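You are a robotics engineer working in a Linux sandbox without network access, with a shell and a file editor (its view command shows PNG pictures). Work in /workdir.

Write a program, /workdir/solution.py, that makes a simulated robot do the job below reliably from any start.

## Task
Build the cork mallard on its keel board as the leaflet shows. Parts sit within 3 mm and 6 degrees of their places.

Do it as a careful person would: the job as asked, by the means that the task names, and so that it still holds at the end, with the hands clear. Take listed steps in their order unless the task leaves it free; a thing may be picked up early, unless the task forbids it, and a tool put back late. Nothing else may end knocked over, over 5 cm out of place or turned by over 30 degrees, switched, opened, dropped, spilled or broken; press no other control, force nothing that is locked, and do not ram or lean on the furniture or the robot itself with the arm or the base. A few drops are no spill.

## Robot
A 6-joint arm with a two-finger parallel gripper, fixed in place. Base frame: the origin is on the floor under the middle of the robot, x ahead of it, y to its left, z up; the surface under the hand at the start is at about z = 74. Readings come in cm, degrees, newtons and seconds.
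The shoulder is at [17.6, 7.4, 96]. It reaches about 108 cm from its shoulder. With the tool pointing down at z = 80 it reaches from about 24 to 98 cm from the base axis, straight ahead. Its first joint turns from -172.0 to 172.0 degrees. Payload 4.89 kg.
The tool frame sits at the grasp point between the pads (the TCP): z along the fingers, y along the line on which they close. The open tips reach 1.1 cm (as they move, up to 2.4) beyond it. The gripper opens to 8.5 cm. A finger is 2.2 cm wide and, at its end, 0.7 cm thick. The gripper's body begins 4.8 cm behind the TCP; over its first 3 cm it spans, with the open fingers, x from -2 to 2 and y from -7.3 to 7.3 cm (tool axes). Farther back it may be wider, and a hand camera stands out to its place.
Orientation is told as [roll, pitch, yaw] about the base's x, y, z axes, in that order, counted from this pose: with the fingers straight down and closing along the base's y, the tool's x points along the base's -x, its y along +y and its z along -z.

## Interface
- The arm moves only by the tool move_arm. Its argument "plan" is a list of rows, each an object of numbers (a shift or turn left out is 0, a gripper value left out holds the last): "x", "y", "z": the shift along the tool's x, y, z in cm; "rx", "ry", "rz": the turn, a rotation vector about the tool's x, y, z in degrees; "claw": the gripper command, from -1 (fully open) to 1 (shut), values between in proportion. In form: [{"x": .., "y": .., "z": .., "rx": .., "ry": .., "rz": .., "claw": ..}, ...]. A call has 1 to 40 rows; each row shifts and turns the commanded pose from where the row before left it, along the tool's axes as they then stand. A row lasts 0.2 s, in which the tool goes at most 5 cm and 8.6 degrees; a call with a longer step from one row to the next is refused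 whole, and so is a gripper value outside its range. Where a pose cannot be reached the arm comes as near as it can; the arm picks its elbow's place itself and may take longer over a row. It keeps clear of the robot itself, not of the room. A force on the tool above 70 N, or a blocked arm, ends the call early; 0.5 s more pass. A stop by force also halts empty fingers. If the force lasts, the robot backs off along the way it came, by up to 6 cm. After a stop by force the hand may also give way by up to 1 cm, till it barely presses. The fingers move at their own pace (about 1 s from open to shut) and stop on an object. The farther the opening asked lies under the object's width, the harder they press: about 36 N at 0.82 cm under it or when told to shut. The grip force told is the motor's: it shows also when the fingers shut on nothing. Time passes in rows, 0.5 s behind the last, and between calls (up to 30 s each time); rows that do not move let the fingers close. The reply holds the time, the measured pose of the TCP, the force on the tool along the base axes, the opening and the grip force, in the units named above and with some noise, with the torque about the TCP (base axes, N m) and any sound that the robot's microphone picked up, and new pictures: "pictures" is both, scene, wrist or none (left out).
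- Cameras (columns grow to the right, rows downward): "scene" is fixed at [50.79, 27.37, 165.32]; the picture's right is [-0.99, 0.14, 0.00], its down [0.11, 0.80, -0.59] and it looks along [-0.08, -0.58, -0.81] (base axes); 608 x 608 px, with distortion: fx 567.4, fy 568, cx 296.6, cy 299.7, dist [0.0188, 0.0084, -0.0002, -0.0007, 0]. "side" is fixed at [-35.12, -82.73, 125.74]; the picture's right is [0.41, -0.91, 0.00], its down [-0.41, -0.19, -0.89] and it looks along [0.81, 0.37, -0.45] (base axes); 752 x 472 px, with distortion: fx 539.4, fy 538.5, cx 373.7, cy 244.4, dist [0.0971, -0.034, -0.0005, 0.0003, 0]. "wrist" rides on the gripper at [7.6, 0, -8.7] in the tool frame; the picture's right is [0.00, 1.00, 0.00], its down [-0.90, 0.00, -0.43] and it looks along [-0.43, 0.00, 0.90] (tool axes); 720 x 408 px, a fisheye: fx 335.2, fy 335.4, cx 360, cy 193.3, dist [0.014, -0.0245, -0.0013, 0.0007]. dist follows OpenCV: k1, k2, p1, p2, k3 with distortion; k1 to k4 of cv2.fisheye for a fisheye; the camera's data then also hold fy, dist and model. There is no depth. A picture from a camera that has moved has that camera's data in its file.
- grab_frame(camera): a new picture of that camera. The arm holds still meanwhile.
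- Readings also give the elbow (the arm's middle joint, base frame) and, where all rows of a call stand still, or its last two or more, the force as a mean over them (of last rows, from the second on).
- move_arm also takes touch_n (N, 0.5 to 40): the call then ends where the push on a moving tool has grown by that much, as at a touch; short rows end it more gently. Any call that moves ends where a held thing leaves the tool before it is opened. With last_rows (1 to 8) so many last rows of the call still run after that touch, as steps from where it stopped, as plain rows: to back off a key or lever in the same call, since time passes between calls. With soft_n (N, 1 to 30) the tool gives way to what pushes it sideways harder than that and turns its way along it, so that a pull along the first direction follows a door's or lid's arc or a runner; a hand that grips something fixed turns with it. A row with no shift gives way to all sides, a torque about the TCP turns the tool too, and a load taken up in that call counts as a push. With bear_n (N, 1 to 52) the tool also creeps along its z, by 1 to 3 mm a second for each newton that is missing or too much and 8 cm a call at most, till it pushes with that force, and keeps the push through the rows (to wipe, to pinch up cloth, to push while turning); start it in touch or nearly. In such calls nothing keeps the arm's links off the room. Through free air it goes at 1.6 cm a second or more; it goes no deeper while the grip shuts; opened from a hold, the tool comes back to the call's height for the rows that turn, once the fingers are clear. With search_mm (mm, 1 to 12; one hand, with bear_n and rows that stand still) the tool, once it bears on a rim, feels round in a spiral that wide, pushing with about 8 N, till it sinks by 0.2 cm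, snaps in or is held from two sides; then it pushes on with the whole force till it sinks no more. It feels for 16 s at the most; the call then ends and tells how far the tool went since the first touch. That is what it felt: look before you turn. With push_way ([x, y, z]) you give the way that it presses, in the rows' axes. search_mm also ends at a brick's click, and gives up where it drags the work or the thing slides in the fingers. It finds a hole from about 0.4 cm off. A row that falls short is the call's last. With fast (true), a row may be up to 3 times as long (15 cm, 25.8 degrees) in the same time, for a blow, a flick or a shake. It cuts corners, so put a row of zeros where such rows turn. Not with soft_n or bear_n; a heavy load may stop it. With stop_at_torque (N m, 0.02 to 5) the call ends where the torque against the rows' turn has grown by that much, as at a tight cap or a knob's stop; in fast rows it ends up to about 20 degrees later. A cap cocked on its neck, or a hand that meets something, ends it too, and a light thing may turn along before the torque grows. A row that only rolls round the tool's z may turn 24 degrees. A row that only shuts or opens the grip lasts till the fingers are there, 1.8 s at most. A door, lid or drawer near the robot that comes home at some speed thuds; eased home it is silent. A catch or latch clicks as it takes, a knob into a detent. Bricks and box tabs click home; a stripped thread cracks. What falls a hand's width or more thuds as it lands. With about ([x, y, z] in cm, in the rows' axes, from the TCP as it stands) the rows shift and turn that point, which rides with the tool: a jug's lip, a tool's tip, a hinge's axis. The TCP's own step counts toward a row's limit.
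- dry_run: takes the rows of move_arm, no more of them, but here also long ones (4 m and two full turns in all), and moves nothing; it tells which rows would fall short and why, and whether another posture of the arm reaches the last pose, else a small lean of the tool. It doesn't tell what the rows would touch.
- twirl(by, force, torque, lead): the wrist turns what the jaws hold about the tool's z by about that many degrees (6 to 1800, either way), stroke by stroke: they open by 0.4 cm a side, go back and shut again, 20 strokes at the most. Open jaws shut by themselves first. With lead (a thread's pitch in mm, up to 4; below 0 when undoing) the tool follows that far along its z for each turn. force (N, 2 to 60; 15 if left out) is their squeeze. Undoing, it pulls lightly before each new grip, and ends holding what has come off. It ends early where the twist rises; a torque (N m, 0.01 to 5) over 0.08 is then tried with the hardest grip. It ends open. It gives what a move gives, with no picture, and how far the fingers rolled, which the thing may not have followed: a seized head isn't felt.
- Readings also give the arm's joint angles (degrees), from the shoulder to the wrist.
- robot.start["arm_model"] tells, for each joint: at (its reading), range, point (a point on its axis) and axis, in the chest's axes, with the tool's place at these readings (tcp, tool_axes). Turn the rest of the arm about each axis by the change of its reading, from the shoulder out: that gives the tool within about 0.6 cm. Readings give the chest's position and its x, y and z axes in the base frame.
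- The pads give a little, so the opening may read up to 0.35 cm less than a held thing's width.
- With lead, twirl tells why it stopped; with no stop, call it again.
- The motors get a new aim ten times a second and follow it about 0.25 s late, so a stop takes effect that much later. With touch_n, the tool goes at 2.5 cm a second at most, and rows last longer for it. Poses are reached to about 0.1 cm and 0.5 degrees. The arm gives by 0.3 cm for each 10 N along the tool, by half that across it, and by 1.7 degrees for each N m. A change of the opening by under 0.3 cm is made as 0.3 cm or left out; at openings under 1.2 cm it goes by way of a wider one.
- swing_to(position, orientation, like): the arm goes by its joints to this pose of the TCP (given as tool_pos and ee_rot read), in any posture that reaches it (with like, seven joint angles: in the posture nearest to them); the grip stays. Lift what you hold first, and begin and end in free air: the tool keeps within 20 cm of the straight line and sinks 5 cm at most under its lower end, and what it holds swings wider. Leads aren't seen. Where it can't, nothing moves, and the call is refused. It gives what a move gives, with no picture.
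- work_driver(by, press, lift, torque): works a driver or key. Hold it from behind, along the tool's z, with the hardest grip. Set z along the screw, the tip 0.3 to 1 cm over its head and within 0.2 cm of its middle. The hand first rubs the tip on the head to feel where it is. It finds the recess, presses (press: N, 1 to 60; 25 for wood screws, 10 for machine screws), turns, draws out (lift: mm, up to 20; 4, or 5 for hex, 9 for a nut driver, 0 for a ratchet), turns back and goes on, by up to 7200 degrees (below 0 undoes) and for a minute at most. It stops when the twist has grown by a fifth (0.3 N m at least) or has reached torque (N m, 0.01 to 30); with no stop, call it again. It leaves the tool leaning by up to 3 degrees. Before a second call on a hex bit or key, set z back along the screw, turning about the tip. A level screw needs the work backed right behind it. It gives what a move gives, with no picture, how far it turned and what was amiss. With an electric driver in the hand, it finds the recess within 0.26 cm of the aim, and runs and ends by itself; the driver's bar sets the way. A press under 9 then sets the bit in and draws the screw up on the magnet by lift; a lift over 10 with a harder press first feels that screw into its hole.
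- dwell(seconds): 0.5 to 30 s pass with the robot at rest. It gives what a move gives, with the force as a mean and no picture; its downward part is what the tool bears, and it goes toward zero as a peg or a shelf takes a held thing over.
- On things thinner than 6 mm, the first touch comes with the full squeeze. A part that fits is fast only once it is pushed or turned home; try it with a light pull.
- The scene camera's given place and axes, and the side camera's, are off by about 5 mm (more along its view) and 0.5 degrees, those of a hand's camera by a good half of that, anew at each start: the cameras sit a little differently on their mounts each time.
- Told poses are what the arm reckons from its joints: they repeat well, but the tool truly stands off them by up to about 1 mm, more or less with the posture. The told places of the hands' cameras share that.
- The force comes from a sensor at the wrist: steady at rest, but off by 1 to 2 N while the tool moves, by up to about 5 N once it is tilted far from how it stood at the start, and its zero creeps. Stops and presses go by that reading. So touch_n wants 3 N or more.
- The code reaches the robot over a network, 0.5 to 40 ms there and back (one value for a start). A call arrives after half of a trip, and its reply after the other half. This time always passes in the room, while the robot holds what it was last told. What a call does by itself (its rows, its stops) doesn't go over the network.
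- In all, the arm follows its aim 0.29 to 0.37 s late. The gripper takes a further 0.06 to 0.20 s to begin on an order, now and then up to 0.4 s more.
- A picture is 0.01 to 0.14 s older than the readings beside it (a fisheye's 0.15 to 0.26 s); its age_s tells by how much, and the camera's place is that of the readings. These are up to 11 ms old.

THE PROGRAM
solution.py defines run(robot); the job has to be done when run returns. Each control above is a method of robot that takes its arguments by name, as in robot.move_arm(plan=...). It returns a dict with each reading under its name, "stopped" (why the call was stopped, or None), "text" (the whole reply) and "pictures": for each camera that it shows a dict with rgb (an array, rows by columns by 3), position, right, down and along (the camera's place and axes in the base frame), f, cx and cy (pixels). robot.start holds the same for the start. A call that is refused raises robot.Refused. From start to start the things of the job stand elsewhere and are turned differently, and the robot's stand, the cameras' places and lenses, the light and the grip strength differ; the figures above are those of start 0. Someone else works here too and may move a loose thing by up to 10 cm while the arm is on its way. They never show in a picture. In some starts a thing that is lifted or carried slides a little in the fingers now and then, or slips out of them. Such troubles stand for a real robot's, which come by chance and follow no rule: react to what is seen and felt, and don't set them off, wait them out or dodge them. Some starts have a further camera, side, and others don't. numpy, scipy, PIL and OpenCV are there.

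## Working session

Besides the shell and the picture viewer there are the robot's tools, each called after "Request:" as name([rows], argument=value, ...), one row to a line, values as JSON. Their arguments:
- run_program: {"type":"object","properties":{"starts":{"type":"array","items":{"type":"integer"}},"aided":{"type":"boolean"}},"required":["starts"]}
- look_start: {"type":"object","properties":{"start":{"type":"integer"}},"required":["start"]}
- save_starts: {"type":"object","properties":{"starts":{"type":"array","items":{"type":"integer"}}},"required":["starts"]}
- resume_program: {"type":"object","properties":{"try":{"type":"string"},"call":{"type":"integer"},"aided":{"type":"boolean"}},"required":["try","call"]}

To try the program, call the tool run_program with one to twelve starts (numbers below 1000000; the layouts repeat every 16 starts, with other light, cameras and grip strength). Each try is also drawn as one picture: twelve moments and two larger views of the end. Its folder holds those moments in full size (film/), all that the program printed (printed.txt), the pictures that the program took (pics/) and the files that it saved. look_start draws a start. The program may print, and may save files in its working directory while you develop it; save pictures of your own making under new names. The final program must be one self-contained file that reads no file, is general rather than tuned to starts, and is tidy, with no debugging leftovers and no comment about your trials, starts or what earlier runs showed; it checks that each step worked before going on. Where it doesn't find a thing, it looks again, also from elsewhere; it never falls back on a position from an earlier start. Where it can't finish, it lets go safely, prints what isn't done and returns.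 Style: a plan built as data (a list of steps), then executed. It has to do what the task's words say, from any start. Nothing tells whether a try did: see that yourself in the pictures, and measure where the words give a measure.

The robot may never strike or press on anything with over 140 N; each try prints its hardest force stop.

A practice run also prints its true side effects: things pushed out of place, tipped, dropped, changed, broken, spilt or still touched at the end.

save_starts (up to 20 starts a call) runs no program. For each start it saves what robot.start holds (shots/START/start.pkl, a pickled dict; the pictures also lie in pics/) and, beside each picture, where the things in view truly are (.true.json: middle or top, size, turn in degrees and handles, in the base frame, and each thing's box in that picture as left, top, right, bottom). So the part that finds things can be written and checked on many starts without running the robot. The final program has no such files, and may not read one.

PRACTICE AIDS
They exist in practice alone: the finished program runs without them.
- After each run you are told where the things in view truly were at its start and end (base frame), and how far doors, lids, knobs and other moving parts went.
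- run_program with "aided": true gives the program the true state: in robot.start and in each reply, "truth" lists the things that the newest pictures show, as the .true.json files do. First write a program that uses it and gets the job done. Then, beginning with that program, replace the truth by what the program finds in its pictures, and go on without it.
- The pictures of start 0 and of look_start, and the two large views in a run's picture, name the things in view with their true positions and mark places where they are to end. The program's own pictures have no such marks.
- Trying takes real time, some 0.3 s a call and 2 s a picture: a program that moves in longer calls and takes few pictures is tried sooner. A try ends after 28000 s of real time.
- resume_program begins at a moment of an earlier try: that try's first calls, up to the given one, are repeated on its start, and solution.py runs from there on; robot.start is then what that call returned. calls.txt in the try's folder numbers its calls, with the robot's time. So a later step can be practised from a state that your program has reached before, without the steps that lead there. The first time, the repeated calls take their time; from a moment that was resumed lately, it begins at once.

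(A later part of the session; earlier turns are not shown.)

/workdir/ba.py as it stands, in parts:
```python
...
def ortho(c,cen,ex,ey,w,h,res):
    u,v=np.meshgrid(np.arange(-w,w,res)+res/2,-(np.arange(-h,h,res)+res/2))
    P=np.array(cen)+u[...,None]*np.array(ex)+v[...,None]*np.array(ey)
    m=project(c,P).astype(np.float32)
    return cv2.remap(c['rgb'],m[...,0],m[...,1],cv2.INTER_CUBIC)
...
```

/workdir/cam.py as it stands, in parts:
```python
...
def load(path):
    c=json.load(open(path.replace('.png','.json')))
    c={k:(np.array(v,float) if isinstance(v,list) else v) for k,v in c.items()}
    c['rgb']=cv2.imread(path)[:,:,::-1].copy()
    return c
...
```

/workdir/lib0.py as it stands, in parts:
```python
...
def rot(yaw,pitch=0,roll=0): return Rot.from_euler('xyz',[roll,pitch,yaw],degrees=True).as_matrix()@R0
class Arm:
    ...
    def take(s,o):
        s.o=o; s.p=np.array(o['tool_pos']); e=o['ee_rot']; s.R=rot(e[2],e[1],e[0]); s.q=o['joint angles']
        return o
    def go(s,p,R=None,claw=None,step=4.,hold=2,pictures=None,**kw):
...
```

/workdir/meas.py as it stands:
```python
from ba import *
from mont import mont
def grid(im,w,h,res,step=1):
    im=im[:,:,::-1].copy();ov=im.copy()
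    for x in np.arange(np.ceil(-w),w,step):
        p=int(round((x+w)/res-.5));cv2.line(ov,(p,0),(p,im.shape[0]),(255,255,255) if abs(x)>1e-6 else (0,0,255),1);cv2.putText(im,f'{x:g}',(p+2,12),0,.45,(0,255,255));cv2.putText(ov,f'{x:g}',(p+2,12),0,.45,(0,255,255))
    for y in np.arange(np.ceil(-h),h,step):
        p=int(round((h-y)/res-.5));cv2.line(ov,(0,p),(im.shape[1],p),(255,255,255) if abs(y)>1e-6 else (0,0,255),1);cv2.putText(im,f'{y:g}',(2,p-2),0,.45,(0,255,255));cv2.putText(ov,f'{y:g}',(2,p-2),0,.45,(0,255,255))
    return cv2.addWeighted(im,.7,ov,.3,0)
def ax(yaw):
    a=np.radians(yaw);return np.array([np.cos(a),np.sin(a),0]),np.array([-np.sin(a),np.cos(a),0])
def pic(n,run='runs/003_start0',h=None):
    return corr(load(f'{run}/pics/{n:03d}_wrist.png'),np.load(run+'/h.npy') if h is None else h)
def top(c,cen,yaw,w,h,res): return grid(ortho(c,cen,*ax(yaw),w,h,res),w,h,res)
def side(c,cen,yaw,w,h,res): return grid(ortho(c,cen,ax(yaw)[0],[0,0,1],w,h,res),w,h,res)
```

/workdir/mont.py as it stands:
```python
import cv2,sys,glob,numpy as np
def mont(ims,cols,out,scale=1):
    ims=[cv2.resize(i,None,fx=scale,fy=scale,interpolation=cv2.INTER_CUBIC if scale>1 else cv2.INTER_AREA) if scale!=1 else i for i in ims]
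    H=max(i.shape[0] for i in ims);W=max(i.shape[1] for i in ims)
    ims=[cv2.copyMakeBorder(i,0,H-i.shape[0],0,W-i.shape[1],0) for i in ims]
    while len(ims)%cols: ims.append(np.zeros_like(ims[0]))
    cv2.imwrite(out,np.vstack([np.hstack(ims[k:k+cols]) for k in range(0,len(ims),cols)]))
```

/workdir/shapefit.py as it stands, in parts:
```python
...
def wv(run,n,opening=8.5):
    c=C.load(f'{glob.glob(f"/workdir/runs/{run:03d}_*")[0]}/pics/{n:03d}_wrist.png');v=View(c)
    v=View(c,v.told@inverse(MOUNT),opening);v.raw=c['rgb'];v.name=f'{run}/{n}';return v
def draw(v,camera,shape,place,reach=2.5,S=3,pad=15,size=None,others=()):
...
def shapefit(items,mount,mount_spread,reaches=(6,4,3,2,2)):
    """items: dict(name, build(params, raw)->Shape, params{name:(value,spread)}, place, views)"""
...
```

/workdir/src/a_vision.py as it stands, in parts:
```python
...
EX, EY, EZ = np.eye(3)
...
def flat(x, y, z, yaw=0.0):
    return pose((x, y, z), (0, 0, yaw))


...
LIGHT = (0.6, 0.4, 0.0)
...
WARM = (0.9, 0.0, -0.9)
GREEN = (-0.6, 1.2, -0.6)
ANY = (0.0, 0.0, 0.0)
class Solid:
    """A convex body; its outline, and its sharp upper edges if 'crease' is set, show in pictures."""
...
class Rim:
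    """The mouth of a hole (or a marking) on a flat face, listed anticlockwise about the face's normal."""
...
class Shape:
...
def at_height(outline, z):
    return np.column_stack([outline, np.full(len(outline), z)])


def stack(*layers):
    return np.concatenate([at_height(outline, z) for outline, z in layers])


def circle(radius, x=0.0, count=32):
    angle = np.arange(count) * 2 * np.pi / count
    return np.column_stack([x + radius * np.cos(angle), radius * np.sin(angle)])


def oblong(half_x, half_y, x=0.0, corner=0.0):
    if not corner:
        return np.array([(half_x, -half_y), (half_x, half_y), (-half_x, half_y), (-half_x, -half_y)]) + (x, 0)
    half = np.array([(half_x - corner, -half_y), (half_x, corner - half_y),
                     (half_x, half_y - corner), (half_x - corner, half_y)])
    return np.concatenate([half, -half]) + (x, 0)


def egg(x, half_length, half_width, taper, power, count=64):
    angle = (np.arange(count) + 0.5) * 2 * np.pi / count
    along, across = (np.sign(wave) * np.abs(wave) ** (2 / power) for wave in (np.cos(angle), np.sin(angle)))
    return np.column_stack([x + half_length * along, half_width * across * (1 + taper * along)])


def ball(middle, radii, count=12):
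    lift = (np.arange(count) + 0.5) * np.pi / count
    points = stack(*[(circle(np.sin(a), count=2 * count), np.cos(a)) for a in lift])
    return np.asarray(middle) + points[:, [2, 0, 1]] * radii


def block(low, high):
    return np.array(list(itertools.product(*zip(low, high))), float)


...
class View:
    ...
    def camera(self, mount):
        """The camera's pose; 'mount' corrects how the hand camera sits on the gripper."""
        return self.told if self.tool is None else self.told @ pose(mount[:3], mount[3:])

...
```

View /workdir/v/a.png

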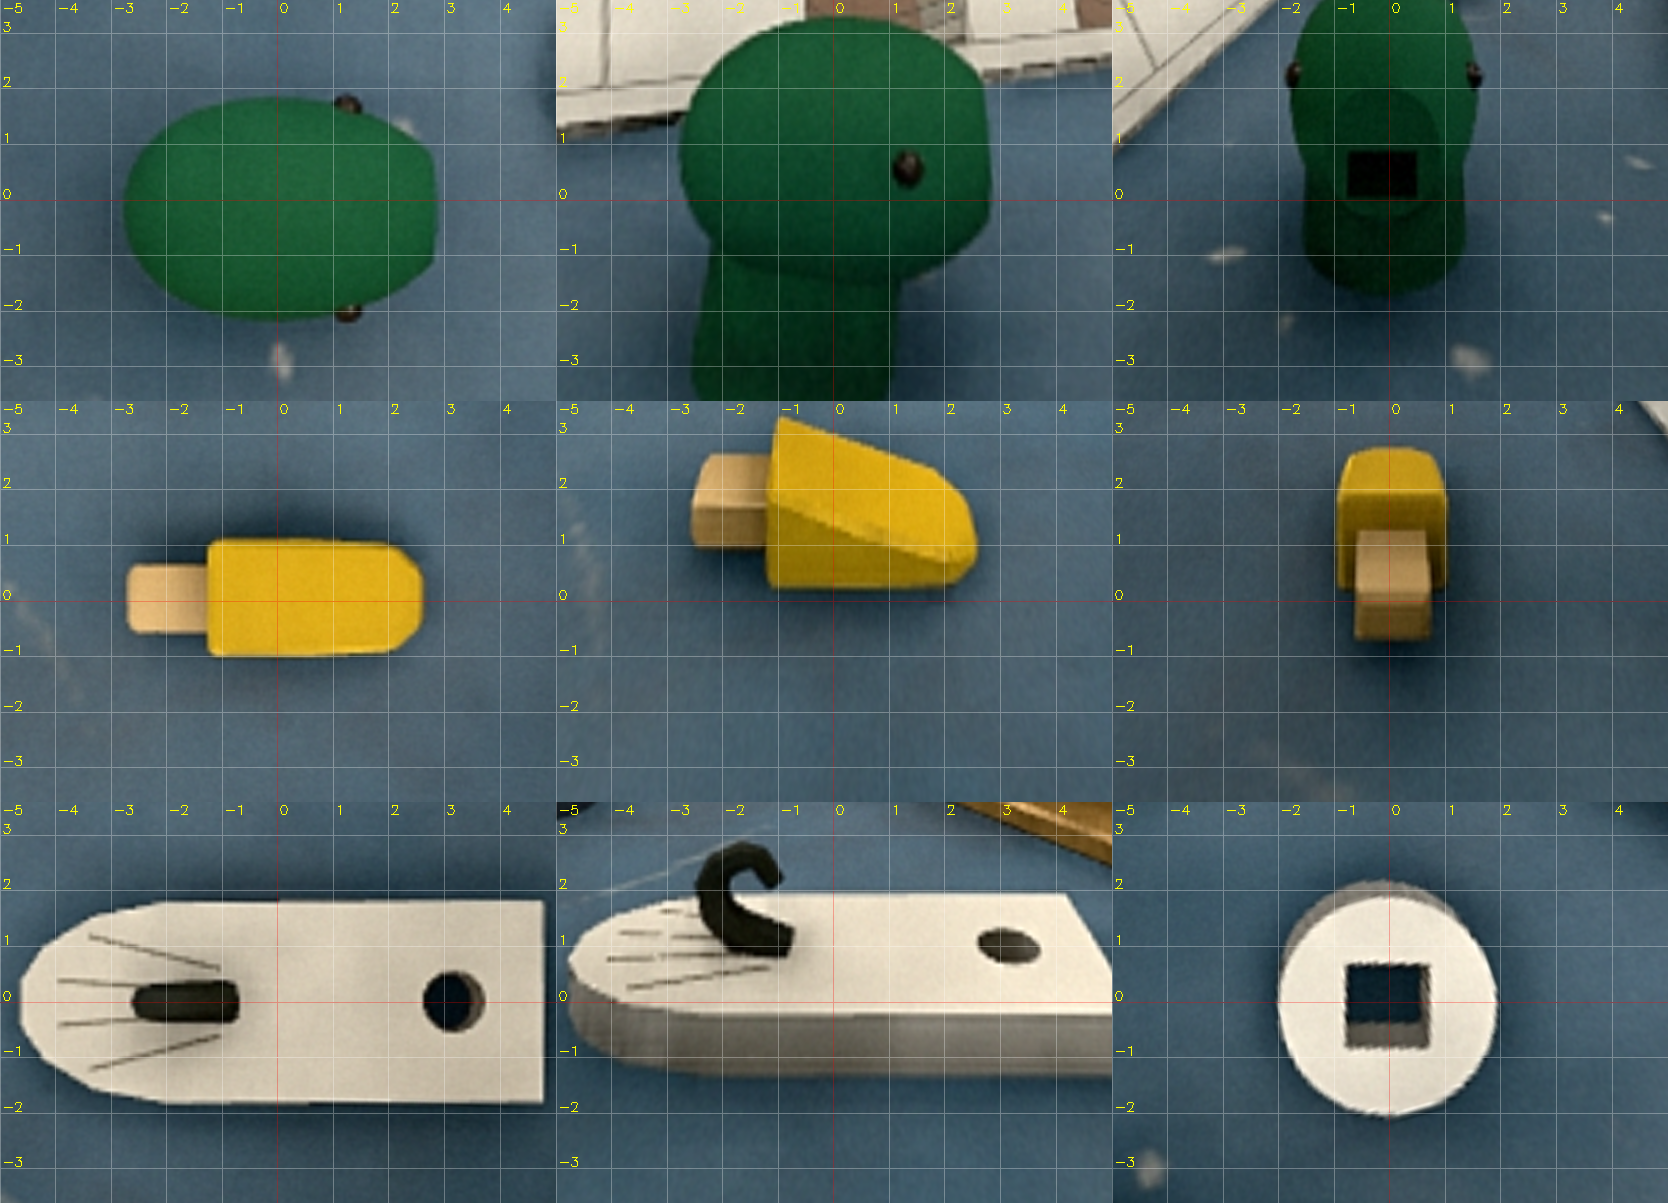

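```bash
cd /workdir; cat > m2.py <<'E'
from shapefit import *
S=.3
def pp(**k): return {a:(b if isinstance(b,tuple) else (b,S)) for a,b in k.items()}
def head(r0,r1,hn,cx,cz,a,b,c,fx,sw,sh,sz,ex,ey,ez,er):
    e=ball((cx,0,cz),(a,b,c),16); 
    ang=np.arange(32)*2*np.pi/32;k=np.sqrt(1-((fx-cx)/a)**2)
    m=ball((0,0,0),(1,1,1),16)[:,0]>.84
    e[m]=np.tile(np.column_stack([np.full(32,fx),b*k*np.cos(ang),cz+c*k*np.sin(ang)]),(m.sum()//32,1))
    return Shape(Solid(e,GREEN),Solid(stack((circle(r0),0),(circle(r1),hn)),GREEN,keep=lambda p:p[:,2]<2.5),
       Solid(ball((ex,ey,ez),(er,er,er),5),(0.3,-1.2,0)),Solid(ball((ex,-ey,ez),(er,er,er),5),(0.3,-1.2,0)),
       Rim([(fx,-sw,sz-sh),(fx,sw,sz-sh),(fx,sw,sz+sh),(fx,-sw,sz+sh)],(0,1.5,0),(0,1.5,0),EX))
def bill(w,h,x1,w1,h1,x2,w2,h2,x3,w3,h3,tw,th,tz,tl,c):
    body=[(x,s*ww,z) for x,ww,hh in ((0,w,h),(x1,w1,h1),(x2,w2,h2),(x3,w3,h3)) for s in (-1,1) for z in (0,hh)]
    ten=[(x,s*(tw-cc),tz+u*(th-cc)) for x,cc in ((0,0),(-tl+c,0),(-tl,c)) for s in (-1,1) for u in (-1,1)]
    return Shape(Solid(body,WARM,LIGHT),Solid(ten,(1,0,-.4),LIGHT,keep=lambda p:p[:,0]<-.01))
def tail(f,w,x1,x2,w2,x3,w3,x4,w4,h,r):
    half=np.array([(f,w),(x1,w),(x2,w2),(x3,w3),(x4,w4)]);o=np.concatenate([half,half[::-1]*(1,-1)])
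    return Shape(Solid(stack((o,0),(o,h)),LIGHT,LIGHT),Rim(at_height(circle(r),h)),Solid(block((-5.7,-.36,1),(-3.8,.36,3))))
def collar(r,h,hw): return Shape(Solid(stack((circle(r),0),(circle(r),h)),LIGHT,LIGHT),Rim(at_height(oblong(hw,hw),h)))
def weight(r,h,hr): return Shape(Solid(stack((circle(r),0),(circle(r),h)),ANY,LIGHT),Rim(at_height(circle(hr),h)))
def back(x0,a,b,x1,a1,b1,h,hw,sx,rw,rz,rf,rf2,rb,rt,rtz,rtw,rz0):
    o1=egg(x1,a1,b1,.12,2.4)
    half=o1[np.r_[-11:0,0:11]]
    ridge=[(x,s*w,z) for x,w,z in ((rf,rw,rz0),(rf2,rw,rz),(rb,rw,rz),(rb,rw,rz0),(rt,rtw,rtz),(rt+.8,rtw+.15,rz0)) for s in (-1,1)]
    return Shape(Solid(stack((egg(x0,a,b,.12,2.4),0),(egg(x1,a1,b1,.12,2.4),h)),ANY,keep=lambda p:p[:,2]<.01),Rim(at_height(oblong(hw,hw,8),h)),
      Rim(at_height(half[::-1],h),LIGHT,LIGHT,closed=False),Rim([(sx,-2,h+.05),(sx,2,h+.05)],LIGHT,LIGHT,closed=False),
      Solid(ridge,ANY,LIGHT))
A=lambda c,yaw,x:flat(c[0],c[1],74,yaw)@flat(x,0,0)
items=[
 dict(name='head',build=head,params=pp(r0=1.65,r1=1.5,hn=(3,0),cx=.9,cz=3.85,a=2.95,b=1.95,c=1.95,fx=3.45,sw=.63,sh=.43,sz=3.45,ex=1.95,ey=1.75,ez=4.3,er=.25),place=A((68.6,-50.9),54,-.7),views=[wv(3,n) for n in (14,19,100,104,108)]+[wv(4,n) for n in (69,71,72,76,80)]),
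 dict(name='bill',build=bill,params=pp(w=1.05,h=1.8,x1=(2,0),w1=1.03,h1=1.05,x2=3.3,w2=.95,h2=.6,x3=3.95,w3=.45,h3=.4,tw=.6,th=.4,tz=.9,tl=1.45,c=(.1,.02)),place=A((55.85,-62.75),-140,-1.3),views=[wv(3,n) for n in (88,91,95,19)]+[wv(4,n) for n in (86,87,91,59)]),
 dict(name='tail',build=tail,params=pp(f=1.6,w=1.8,x1=-5.2,x2=-6.5,w2=1.55,x3=-7.35,w3=1,x4=-7.75,w4=.35,h=1,r=.55),place=A((47,-31.1),-7,3.15),views=[wv(3,n) for n in (68,72,76,14,19)]+[wv(4,n) for n in (95,99)]),
 dict(name='collar',build=collar,params=pp(r=1.95,h=.9,hw=.76),place=flat(71,-42.5,74,29),views=[wv(3,n) for n in (84,100,104,108,50)]+[wv(4,n) for n in (64,80)]),
 dict(name='weight',build=weight,params=pp(r=1.6,h=1.4,hr=.45),place=flat(37.1,-39.1,74,0),spread=[.5,.5,0,0,0,0],views=[wv(3,n) for n in (80,19,14)]),
 dict(name='back',build=back,params=pp(x0=0,a=11.15,b=4.8,x1=-.3,a1=10,b1=4.4,h=.9,hw=.76,sx=5.6,rw=1.2,rz=3.6,rf=2.3,rf2=1.4,rb=-4.5,rt=-8.8,rtz=3.4,rtw=.3,rz0=2),place=flat(64.1,-13,74,-127),views=[wv(3,n) for n in (59,61,65)]),
]
mount=np.load('mount0.npy')
mount=shapefit(items,mount,[.0001]*6,(8,6,4,3,2,2))
mont([draw(v,v.camera(mount),it['shape'],it['place'],size=310) for it in items[:5] for v in it['views'][-6:]][:24],6,'v/a.png')
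it=items[-1]
mont([draw(v,v.camera(mount),it['shape'],it['place'],size=800) for v in it['views'][:2]],2,'v/b.png')
E
time python3 m2.py
```

```text
mount [-0.038 -0.181  0.766  0.004  0.16   0.061] median 0.268
head [ 68.2  -51.49  74.  ] [ 0.    0.   54.37] {'r0': 1.818, 'r1': 1.663, 'hn': 3.0, 'cx': 0.867, 'cz': 3.882, 'a': 2.963, 'b': 2.002, 'c': 2.169, 'fx': 3.42, 'sw': 0.631, 'sh': 0.418, 'sz': 3.451, 'ex': 1.933, 'ey': 1.719, 'ez': 4.516, 'er': 0.273}
bill [ 56.77 -61.95  74.  ] [  -0.    -0.  -139.7] {'w': 1.001, 'h': 1.75, 'x1': 2.0, 'w1': 1.059, 'h1': 0.981, 'x2': 3.406, 'w2': 0.985, 'h2': 0.587, 'x3': 3.945, 'w3': 0.44, 'h3': 0.463, 'tw': 0.604, 'th': 0.378, 'tz': 0.865, 'tl': 1.505, 'c': 0.138}
tail [ 50.12 -31.51  74.  ] [ 0.    0.   -6.85] {'f': 1.613, 'w': 1.8, 'x1': -5.176, 'x2': -6.479, 'w2': 1.554, 'x3': -7.402, 'w3': 0.997, 'x4': -7.794, 'w4': 0.398, 'h': 1.001, 'r': 0.544}
collar [ 71.   -42.58  74.  ] [ 0.    0.   28.66] {'r': 1.96, 'h': 0.925, 'hw': 0.754}
weight [ 37.05 -39.23  74.  ] [0. 0. 0.] {'r': 1.706, 'h': 1.359, 'hr': 0.448}
back [ 64.21 -13.01  74.  ] [  -0.     -0.   -127.44] {'x0': 0.195, 'a': 11.413, 'b': 4.912, 'x1': -0.282, 'a1': 10.213, 'b1': 4.181, 'h': 0.944, 'hw': 0.75, 'sx': 5.894, 'rw': 1.083, 'rz': 3.162, 'rf': 2.44, 'rf2': 1.599, 'rb': -4.476, 'rt': -8.77, 'rtz': 3.467, 'rtw': 0.149, 'rz0': 2.082}
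real	0m3.353s
user	0m4.072s
sys	0m0.168s
```

View /workdir/v/a.png

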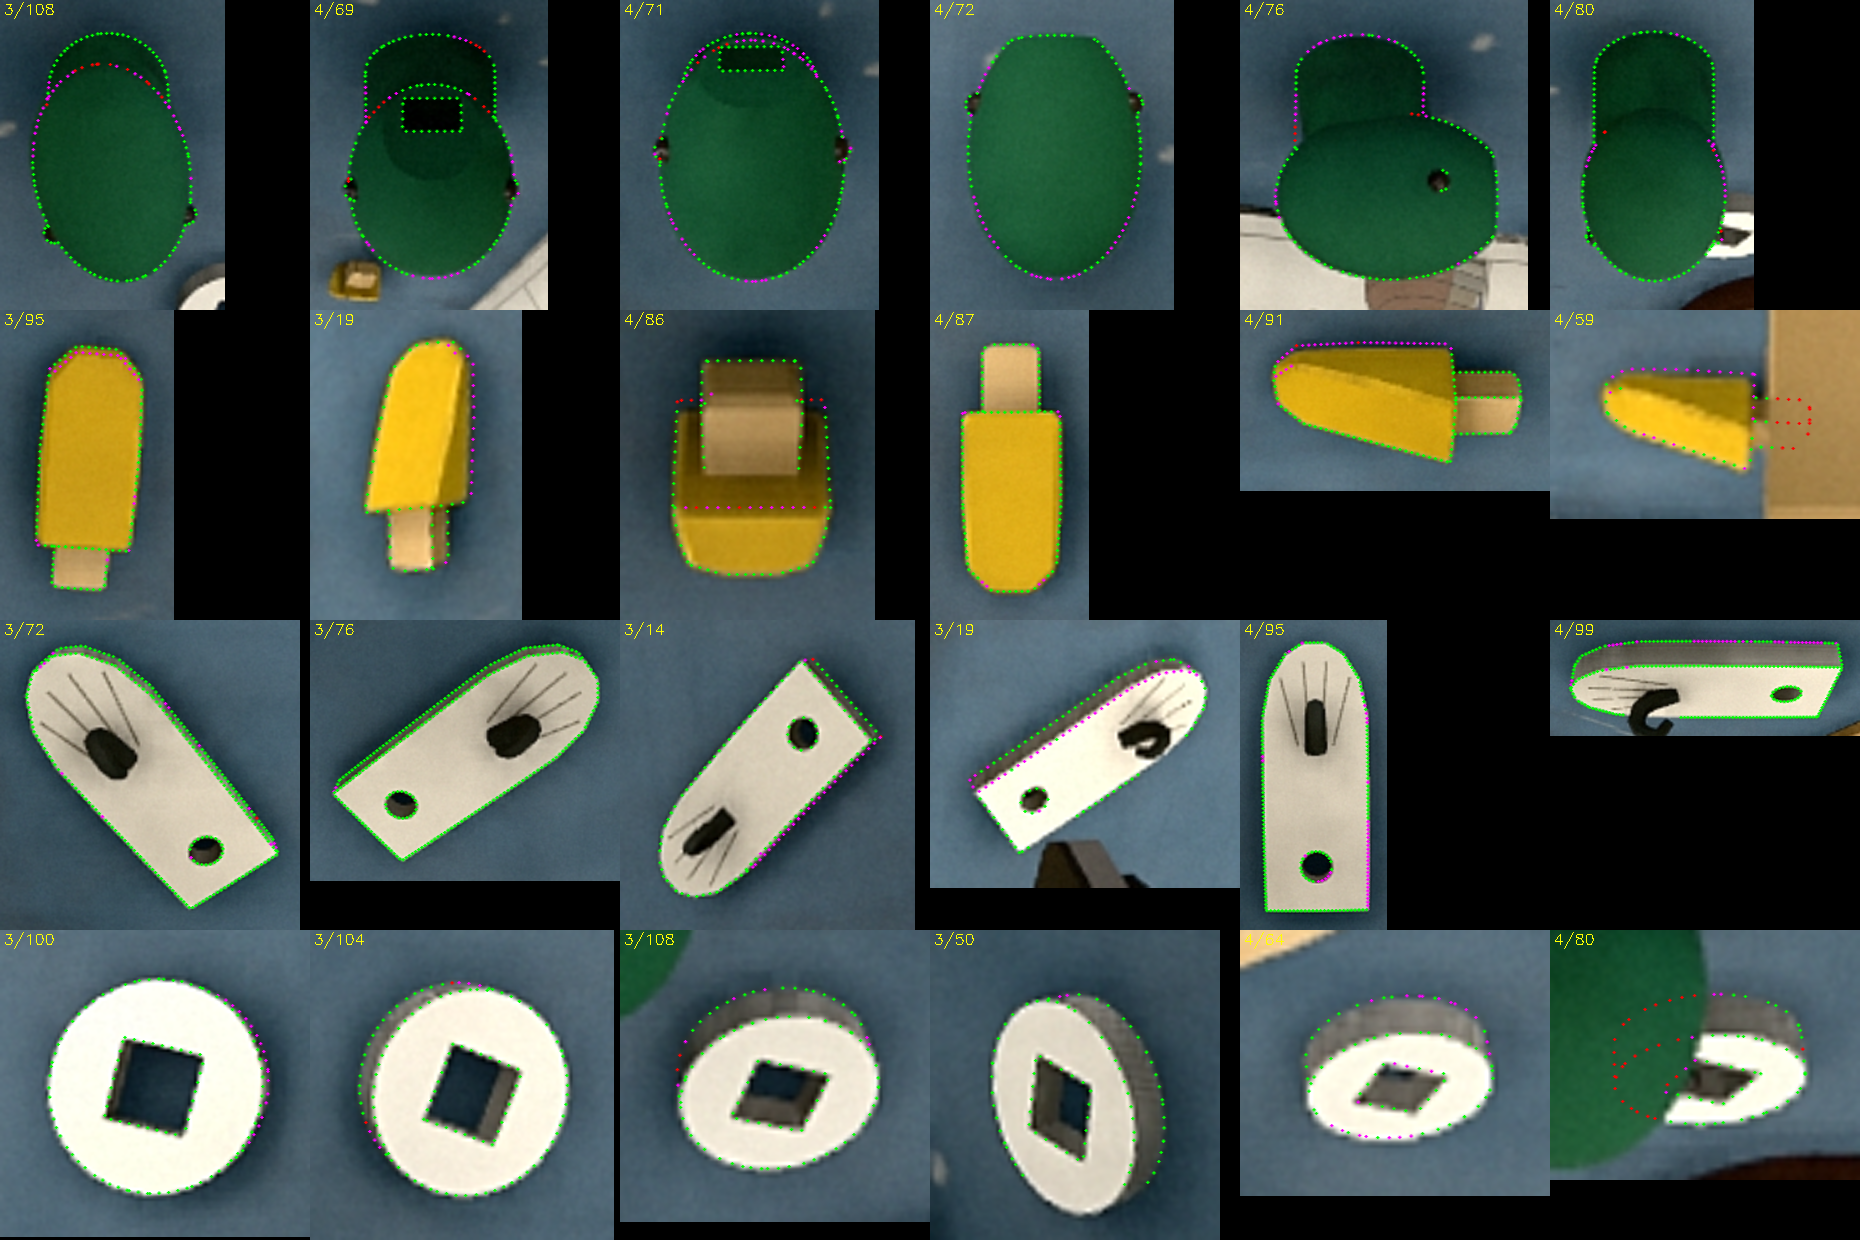

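View /workdir/v/b.png

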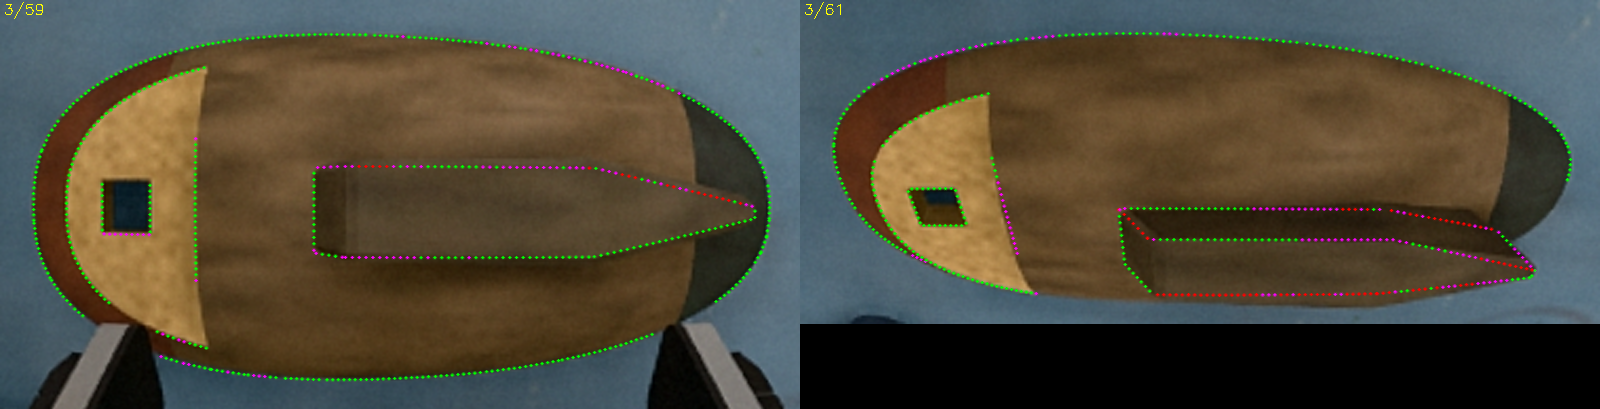

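```bash
cd /workdir; cat lib0.py > solution.py; cat >> solution.py <<'E'
def run(robot):
    a=Arm(robot)
    def raw(rows,**kw):
        o=a.take(robot.move_arm(plan=rows,**kw));return o
    a.go([60,-20,96],rot(0))
    for key,st,n in (('x',.03,16),('y',.03,16),('z',.03,12),('rx',.1,12),('ry',.1,12),('rz',.1,10)):
        p0=a.p;e0=np.array(a.o['ee_rot']);L=[]
        for s in [1]*n+[-1]*n:
            o=raw([{key:s*st}])
            L.append(' '.join(f'{v:.2f}' for v in a.R.T@(a.p-p0))+('' if len(key)==1 else '|'+' '.join(f'{v:.1f}' for v in o['ee_rot'])))
        print(key,st,'; '.join(L))
    a.go([60,-20,96],rot(0));a.go([45,-23,85],rot(0))
    for claw in (1,.3,-.2,-1):
        a.go([45,-23,78],rot(0),claw=claw,hold=6)
        o=raw([{'z':.5}]*8,touch_n=4);print(claw,o['text'][:420].replace('\n','; '))
        o=raw([{'z':0}]*3);print('  still',o['tool_pos'],o['mean force'],o['gripper_width'])
        o=raw([{'z':.2},{'z':0},{'z':0}]);print('  +.2',o['tool_pos'],o['mean force'])
        o=raw([{'z':-2},{'z':0},{'z':0}]);print('  -2',o['tool_pos'],o['mean force'])
    a.go([45,-23,96],rot(0))
E
```

```text
(no output)
```

Request:
run_program(starts=[0])

```text
start 0: the program ran to its end; ended at 165 s after 180 calls; force stops 0; side effects: none; picture: runs/005_start0/film.png
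truly, at the start (base frame, cm): ballast weight middle [62.9, -28.4, 74.7], turned -105.0 degrees; ballast weight middle [37.1, -39.1, 74.7], turned 10.0 degrees; tan cork ring middle [17.7, -57.4, 74.9], turned -135.0 degrees; dark cork ring middle [79.8, -26.0, 74.9], turned -133.0 degrees; notched cork ring middle [33.2, -72.1, 74.9], turned 154.0 degrees; tail board middle [47.0, -31.1, 75.5], turned -7.0 degrees; cork back middle [64.0, -13.1, 75.8], turned -127.0 degrees; neck collar middle [71.0, -42.5, 74.4], turned 29.0 degrees; mallard head middle [68.5, -50.8, 76.9], turned 54.0 degrees; bill middle [55.8, -62.7, 74.9], turned -140.0 degrees; keel board middle [53.0, -44.5, 80.9], turned -135.0 degrees
truly, at the end (base frame, cm): ballast weight middle [62.9, -28.4, 74.7], turned -105.0 degrees; ballast weight middle [37.1, -39.1, 74.7], turned 10.0 degrees; tan cork ring middle [17.7, -57.4, 74.9], turned -135.0 degrees; dark cork ring middle [79.8, -26.0, 74.9], turned -133.0 degrees; notched cork ring middle [33.2, -72.1, 74.9], turned 154.0 degrees; tail board middle [47.0, -31.1, 75.5], turned -7.0 degrees; cork back middle [64.0, -13.1, 75.8], turned -127.0 degrees; neck collar middle [71.0, -42.5, 74.4], turned 29.0 degrees; mallard head middle [68.5, -50.8, 76.9], turned 54.0 degrees; bill middle [55.8, -62.7, 74.9], turned -140.0 degrees; keel board middle [53.0, -44.5, 80.9], turned -135.0 degrees
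, 76.44] [-0.09, 0.31, 0.48] 0.0
  +.2 [45.03, -23.01, 76.43] [-0.78, 1.28, 5.48]
  -2 [45.0, -22.99, 78.2] [0.07, 0.65, -0.41]
go [ 45. -23.  78.] -> [45.03, -23.04, 78.04] [-0.2, 0.0, 0.0] F [0.9, 0.2, -0.3] w 3.01 0.2 q [-47.7, 18.9, 0.0, 131.3, 150.3, 90.2, -47.7] None t 142.5
0.3 clock: 144.1; tool_pos: [45.02, -23.03, 76.42]; ee_rot: [-0.2, 0.0, 0.0]; contact_force: [0.2, 1.1, 0.8]; ft_torque: [-0.14, 0.06, 0.03]; gripper_width: 3.01; finger_force: 0.6; joint angles: [-47.7, 21.4, 0.0, 131.7, 153.2, 90.1, -47.7]; elbow: [16.99, -10.99, 135.6]; joints allow a turn about the tool's z of: [220.0, -120.0]; chest position: [0.0, -0.02, 96.0]; chest axes: [[1.0, 0.0, 0.0001], [0.0, 1.0, -0.0001], [-0.0001, 0
  still [45.02, -23.03, 76.42] [0.07, 1.2, 0.2] 3.01
  +.2 [45.02, -23.04, 76.42] [-0.8, 1.54, 4.9]
  -2 [45.0, -23.02, 78.21] [0.6, 0.14, -0.17]
go [ 45. -23.  78.] -> [44.99, -23.03, 78.01] [-0.2, 0.0, 0.0] F [0.4, -0.1, -0.3] w 5.08 0.1 q [-47.7, 18.9, 0.0, 131.3, 150.4, 90.2, -47.7] None t 149.8
-0.2 clock: 151.5; tool_pos: [45.01, -23.05, 76.14]; ee_rot: [-0.2, 0.0, 0.0]; contact_force: [0.2, 0.3, 0.9]; ft_torque: [-0.01, 0.04, 0.01]; gripper_width: 5.11; finger_force: 0.8; joint angles: [-47.7, 21.9, 0.0, 131.7, 153.7, 90.1, -47.8]; elbow: [17.2, -11.3, 135.4]; joints allow a turn about the tool's z of: [220.0, -120.0]; chest position: [0.0, -0.02, 96.0]; chest axes: [[1.0, 0.0, 0.0], [0.0, 1.0, 0.0], [0.0, 0.0, 1.0]]; sto
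  still [45.01, -23.05, 76.15] [0.39, 0.2, 0.25] 5.08
  +.2 [45.01, -23.06, 76.14] [-0.58, 0.48, 4.74]
  -2 [44.99, -23.08, 77.93] [0.06, 0.58, -0.64]
go [ 45. -23.  78.] -> [45.0, -22.92, 77.94] [-0.3, -0.1, 0.0] F [0.0, 0.6, -0.3] w 8.47 0.1 q [-47.6, 18.9, 0.0, 131.5, 150.7, 90.1, -47.6] None t 157.2
-1 clock: 159.2; tool_pos: [45.01, -22.96, 75.17]; ee_rot: [-0.1, -0.1, 0.1]; contact_force: [0.2, 0.3, -0.1]; ft_torque: [-0.03, 0.1, 0.05]; gripper_width: 8.47; finger_force: 0.2; joint angles: [-47.7, 23.4, 0.0, 132.0, 155.6, 90.0, -47.7]; elbow: [17.91, -12.0, 135.0]; joints allow a turn about the tool's z of: [220.0, -120.0]; chest position: [0.0, -0.02, 96.0]; chest axes: [[1.0, 0.0, 0.0], [0.0, 1.0, -0.0001], [0.0, 0.0001, 
  still [45.01, -22.96, 75.18] [0.5, 0.42, -0.04] 8.5
  +.2 [45.01, -22.97, 75.15] [-0.48, 0.71, 4.1]
  -2 [45.0, -22.95, 76.93] [0.19, 0.96, -0.53]
go [ 45. -23.  96.] -> [45.03, -22.99, 95.98] [0.1, 0.2, 0.0] F [0.9, -0.3, -0.7] w 8.47 0.0 q [-47.7, -1.8, 0.0, 119.6, 117.6, 90.1, -47.7] None t 164.9
```

```bash
cd /workdir; cat $(ls -d runs/* | tail -1)/printed.txt
```

```text
go [ 60. -20.  96.] -> [60.03, -20.0, 96.05] [-0.1, -0.1, 0.0] F [0.3, 1.1, 0.0] w 8.5 0.0 q [-33.8, 14.5, 0.0, 101.1, 115.8, 90.0, -33.8] None t 2.4
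x 0.03 0.02 -0.01 -0.01; 0.12 -0.00 -0.01; 0.11 -0.00 -0.01; 0.11 -0.00 -0.01; 0.21 0.03 0.01; 0.21 0.03 -0.00; 0.21 0.03 -0.00; 0.21 0.03 -0.00; 0.30 0.02 -0.01; 0.30 0.02 -0.01; 0.30 0.02 -0.01; 0.43 -0.05 0.01; 0.42 -0.05 0.02; 0.42 -0.05 0.01; 0.51 -0.05 -0.00; 0.51 -0.05 0.01; 0.51 -0.05 0.01; 0.51 -0.05 -0.00; 0.41 -0.05 0.02; 0.41 -0.05 0.01; 0.41 -0.05 0.01; 0.33 -0.07 -0.00; 0.33 -0.07 -0.01; 0.33 -0.07 -0.01; 0.23 -0.08 0.01; 0.23 -0.07 -0.00; 0.23 -0.07 0.01; 0.12 0.01 0.01; 0.12 0.01 0.02; 0.12 0.01 0.02; 0.12 0.01 0.02; -0.02 -0.01 0.00
y 0.03 0.01 -0.00 -0.00; 0.01 -0.00 -0.00; 0.01 0.00 0.01; 0.00 0.11 0.01; 0.00 0.11 0.02; 0.00 0.11 0.02; 0.11 0.20 -0.00; 0.11 0.20 0.01; 0.11 0.20 -0.00; 0.09 0.32 0.02; 0.09 0.32 0.01; 0.09 0.32 0.01; 0.09 0.32 0.01; 0.09 0.42 0.02; 0.09 0.42 0.02; 0.09 0.42 0.02; 0.09 0.42 0.02; 0.09 0.42 0.02; 0.09 0.42 0.02; 0.09 0.30 -0.00; 0.09 0.30 0.01; 0.09 0.30 -0.00; 0.09 0.30 -0.00; 0.08 0.21 -0.00; 0.08 0.21 0.01; 0.08 0.21 -0.00; 0.12 0.11 -0.02; 0.12 0.11 -0.01; 0.12 0.11 -0.02; 0.01 0.03 -0.01; 0.01 0.03 -0.01; 0.01 0.03 -0.00
z 0.03 0.00 -0.03 0.12; 0.00 -0.02 0.11; 0.00 -0.02 0.11; 0.02 -0.01 0.22; 0.02 -0.01 0.22; 0.02 -0.01 0.22; 0.02 -0.01 0.22; 0.00 -0.04 0.31; 0.00 -0.04 0.30; 0.00 -0.04 0.30; 0.00 -0.02 0.45; 0.00 -0.02 0.44; 0.00 -0.02 0.44; 0.00 -0.02 0.44; -0.01 -0.06 0.30; 0.00 -0.06 0.30; 0.00 -0.06 0.30; 0.00 -0.02 0.21; 0.00 -0.02 0.21; 0.00 -0.02 0.21; 0.00 -0.02 0.21; 0.01 -0.02 0.12; 0.01 -0.02 0.12; 0.01 -0.02 0.12
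rx 0.1 0.00 0.00 0.00|-0.1 -0.1 0.0; 0.00 0.00 0.00|-0.1 -0.1 0.0; 0.00 0.00 0.00|-0.1 -0.1 0.0; -0.01 -0.00 -0.11|-0.6 -0.1 0.0; -0.02 0.01 -0.11|-0.6 -0.1 0.0; -0.02 0.01 -0.11|-0.6 -0.1 0.0; -0.02 0.01 -0.11|-0.6 -0.1 0.0; -0.02 0.01 -0.11|-0.6 -0.1 0.0; -0.02 0.02 -0.11|-1.1 0.0 0.0; -0.02 0.02 -0.11|-1.1 0.0 0.0; -0.02 0.02 -0.11|-1.1 0.0 0.0; -0.02 0.02 -0.11|-1.1 0.0 0.0; -0.02 0.02 -0.11|-1.1 0.0 0.0; -0.02 0.02 -0.11|-1.1 0.0 0.0; -0.02 0.02 -0.11|-1.1 0.0 0.0; -0.02 0.02 -0.11|-1.1 0.0 0.0; -0.01 0.01 -0.00|-0.6 -0.1 0.0; -0.01 0.01 -0.00|-0.6 -0.1 0.0; -0.01 0.01 -0.00|-0.6 -0.1 0.0; -0.01 0.01 -0.00|-0.6 -0.1 0.0; -0.01 0.01 -0.00|-0.6 -0.1 0.0; -0.02 0.02 -0.01|-0.1 -0.1 0.0; -0.01 0.00 0.00|-0.1 -0.1 0.0; -0.01 0.00 0.00|-0.1 -0.1 0.0
ry 0.1 0.00 0.00 0.00|-0.1 -0.1 0.0; 0.00 0.00 0.00|0.0 0.4 0.0; -0.01 0.00 -0.00|0.0 0.4 0.0; -0.01 0.00 -0.01|0.0 0.4 0.0; -0.01 0.00 -0.01|0.0 0.4 0.0; -0.01 0.00 -0.01|0.0 0.4 0.0; 0.07 0.00 -0.01|0.0 0.8 0.0; 0.07 0.01 0.00|0.0 0.9 0.0; 0.07 0.01 -0.01|0.0 0.9 0.0; 0.07 0.01 -0.01|0.0 0.9 0.0; 0.07 0.01 -0.01|0.0 0.9 0.0; 0.07 0.01 -0.01|0.0 0.9 0.0; 0.07 0.01 -0.01|0.0 0.9 0.0; 0.07 0.01 -0.01|0.0 0.9 0.0; 0.07 0.01 -0.01|0.0 0.9 0.0; 0.07 0.01 -0.01|0.0 0.9 0.0; 0.07 0.01 -0.01|0.0 0.9 0.0; 0.07 0.01 -0.01|0.0 0.9 0.0; 0.08 0.01 -0.01|0.0 0.4 0.0; 0.08 0.01 -0.01|0.0 0.4 0.0; 0.08 0.01 -0.01|0.0 0.4 0.0; 0.08 0.01 -0.01|0.0 0.4 0.0; 0.08 0.01 -0.01|0.0 0.4 0.0; -0.02 0.02 -0.03|-0.1 -0.1 0.0
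rz 0.1 0.01 -0.00 -0.00|-0.1 -0.1 0.0; 0.01 -0.00 -0.00|-0.1 -0.1 0.0; 0.01 -0.00 -0.00|-0.1 -0.1 0.0; 0.01 -0.00 -0.00|-0.1 -0.1 -0.5; 0.01 -0.00 -0.00|-0.1 -0.1 -0.5; 0.01 -0.00 -0.00|-0.1 -0.1 -0.5; 0.01 -0.00 -0.00|-0.1 -0.1 -0.5; 0.01 -0.00 -0.00|-0.1 -0.1 -0.5; 0.01 -0.00 -0.00|-0.1 -0.1 -1.0; 0.01 -0.00 -0.00|-0.1 -0.1 -1.0; 0.01 -0.00 -0.00|-0.1 -0.1 -1.0; 0.01 -0.00 -0.00|-0.1 -0.1 -1.0; 0.01 -0.00 -0.00|-0.1 -0.1 -1.0; 0.01 -0.00 -0.00|-0.1 -0.1 -0.5; 0.01 -0.00 -0.00|-0.1 -0.1 -0.5; 0.01 -0.00 -0.00|-0.1 -0.1 -0.5; 0.01 -0.00 -0.00|-0.1 -0.1 -0.5; 0.01 -0.00 -0.00|-0.1 -0.1 -0.5; 0.01 -0.00 -0.00|-0.1 -0.1 0.0; 0.01 -0.00 -0.00|-0.1 -0.1 0.0
go [ 60. -20.  96.] -> [59.97, -19.98, 96.07] [-0.1, -0.1, 0.0] F [0.4, 0.5, -0.4] w 8.5 0.2 q [-33.8, 14.3, 0.0, 101.3, 115.8, 90.0, -33.8] None t 130.9
go [ 45. -23.  85.] -> [44.94, -22.99, 85.05] [0.0, 0.3, 0.0] F [0.4, 0.6, -1.0] w 8.5 0.1 q [-47.7, 8.9, 0.0, 128.1, 136.8, 90.2, -47.7] None t 133.0
go [ 45. -23.  78.] -> [45.03, -23.0, 77.97] [0.3, -0.1, 0.0] F [0.5, 0.4, 0.1] w 0.0 26.9 q [-47.8, 19.0, 0.0, 131.2, 150.0, 89.8, -47.9] None t 135.2
1 clock: 136.8; tool_pos: [45.02, -23.01, 76.44]; ee_rot: [0.3, 0.0, 0.0]; contact_force: [-0.2, 0.5, 1.9]; ft_torque: [-0.05, 0.0, 0.03]; gripper_width: 0.0; finger_force: 27.7; joint angles: [-47.9, 21.4, 0.0, 131.5, 152.7, 89.8, -47.9]; elbow: [16.89, -11.01, 135.59]; joints allow a turn about the tool's z of: [220.0, -120.0]; chest position: [0.0, -0.02, 96.0]; chest axes: [[1.0, 0.0, 0.0001], [0.0, 1.0, -0.0001], [-0.0001, 0
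  still [45.03, -23.01, 76.44] [-0.09, 0.31, 0.48] 0.0
  +.2 [45.03, -23.01, 76.43] [-0.78, 1.28, 5.48]
  -2 [45.0, -22.99, 78.2] [0.07, 0.65, -0.41]
go [ 45. -23.  78.] -> [45.03, -23.04, 78.04] [-0.2, 0.0, 0.0] F [0.9, 0.2, -0.3] w 3.01 0.2 q [-47.7, 18.9, 0.0, 131.3, 150.3, 90.2, -47.7] None t 142.5
0.3 clock: 144.1; tool_pos: [45.02, -23.03, 76.42]; ee_rot: [-0.2, 0.0, 0.0]; contact_force: [0.2, 1.1, 0.8]; ft_torque: [-0.14, 0.06, 0.03]; gripper_width: 3.01; finger_force: 0.6; joint angles: [-47.7, 21.4, 0.0, 131.7, 153.2, 90.1, -47.7]; elbow: [16.99, -10.99, 135.6]; joints allow a turn about the tool's z of: [220.0, -120.0]; chest position: [0.0, -0.02, 96.0]; chest axes: [[1.0, 0.0, 0.0001], [0.0, 1.0, -0.0001], [-0.0001, 0
  still [45.02, -23.03, 76.42] [0.07, 1.2, 0.2] 3.01
  +.2 [45.02, -23.04, 76.42] [-0.8, 1.54, 4.9]
  -2 [45.0, -23.02, 78.21] [0.6, 0.14, -0.17]
go [ 45. -23.  78.] -> [44.99, -23.03, 78.01] [-0.2, 0.0, 0.0] F [0.4, -0.1, -0.3] w 5.08 0.1 q [-47.7, 18.9, 0.0, 131.3, 150.4, 90.2, -47.7] None t 149.8
-0.2 clock: 151.5; tool_pos: [45.01, -23.05, 76.14]; ee_rot: [-0.2, 0.0, 0.0]; contact_force: [0.2, 0.3, 0.9]; ft_torque: [-0.01, 0.04, 0.01]; gripper_width: 5.11; finger_force: 0.8; joint angles: [-47.7, 21.9, 0.0, 131.7, 153.7, 90.1, -47.8]; elbow: [17.2, -11.3, 135.4]; joints allow a turn about the tool's z of: [220.0, -120.0]; chest position: [0.0, -0.02, 96.0]; chest axes: [[1.0, 0.0, 0.0], [0.0, 1.0, 0.0], [0.0, 0.0, 1.0]]; sto
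  still [45.01, -23.05, 76.15] [0.39, 0.2, 0.25] 5.08
  +.2 [45.01, -23.06, 76.14] [-0.58, 0.48, 4.74]
  -2 [44.99, -23.08, 77.93] [0.06, 0.58, -0.64]
go [ 45. -23.  78.] -> [45.0, -22.92, 77.94] [-0.3, -0.1, 0.0] F [0.0, 0.6, -0.3] w 8.47 0.1 q [-47.6, 18.9, 0.0, 131.5, 150.7, 90.1, -47.6] None t 157.2
-1 clock: 159.2; tool_pos: [45.01, -22.96, 75.17]; ee_rot: [-0.1, -0.1, 0.1]; contact_force: [0.2, 0.3, -0.1]; ft_torque: [-0.03, 0.1, 0.05]; gripper_width: 8.47; finger_force: 0.2; joint angles: [-47.7, 23.4, 0.0, 132.0, 155.6, 90.0, -47.7]; elbow: [17.91, -12.0, 135.0]; joints allow a turn about the tool's z of: [220.0, -120.0]; chest position: [0.0, -0.02, 96.0]; chest axes: [[1.0, 0.0, 0.0], [0.0, 1.0, -0.0001], [0.0, 0.0001, 
  still [45.01, -22.96, 75.18] [0.5, 0.42, -0.04] 8.5
  +.2 [45.01, -22.97, 75.15] [-0.48, 0.71, 4.1]
  -2 [45.0, -22.95, 76.93] [0.19, 0.96, -0.53]
go [ 45. -23.  96.] -> [45.03, -22.99, 95.98] [0.1, 0.2, 0.0] F [0.9, -0.3, -0.7] w 8.47 0.0 q [-47.7, -1.8, 0.0, 119.6, 117.6, 90.1, -47.7] None t 164.9
```

```bash
cd /workdir; python3 -c "
from meas import *
out=[]
for i,cam,ex in ((0,'scene',[-1,0,0]),(2,'scene',[-1,0,0]),(9,'scene',[-1,0,0]),(11,'scene',[-1,0,0]),(4,'side',[-1,0,0]),(4,'scene',[0,1,0]),(5,'scene',[0,1,0]),(0,'side',[0,1,0]),(12,'side',[0,1,0]),(5,'side',[-1,0,0])):
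    s=pickle.load(open(f'shots/{i}/start.pkl','rb'));c=load(f'shots/{i}/pics/000_{cam}.png')
    c['rgb']=(255*(c['rgb']/255.)**.6).astype(np.uint8)
    out.append(grid(ortho(c,np.array(s['tool_pos'])+[0,0,10],ex,[0,0,1],12,14,.065),12,14,.065,2))
mont(out,5,'v/a.png')
"
```

```text
(no output)
```

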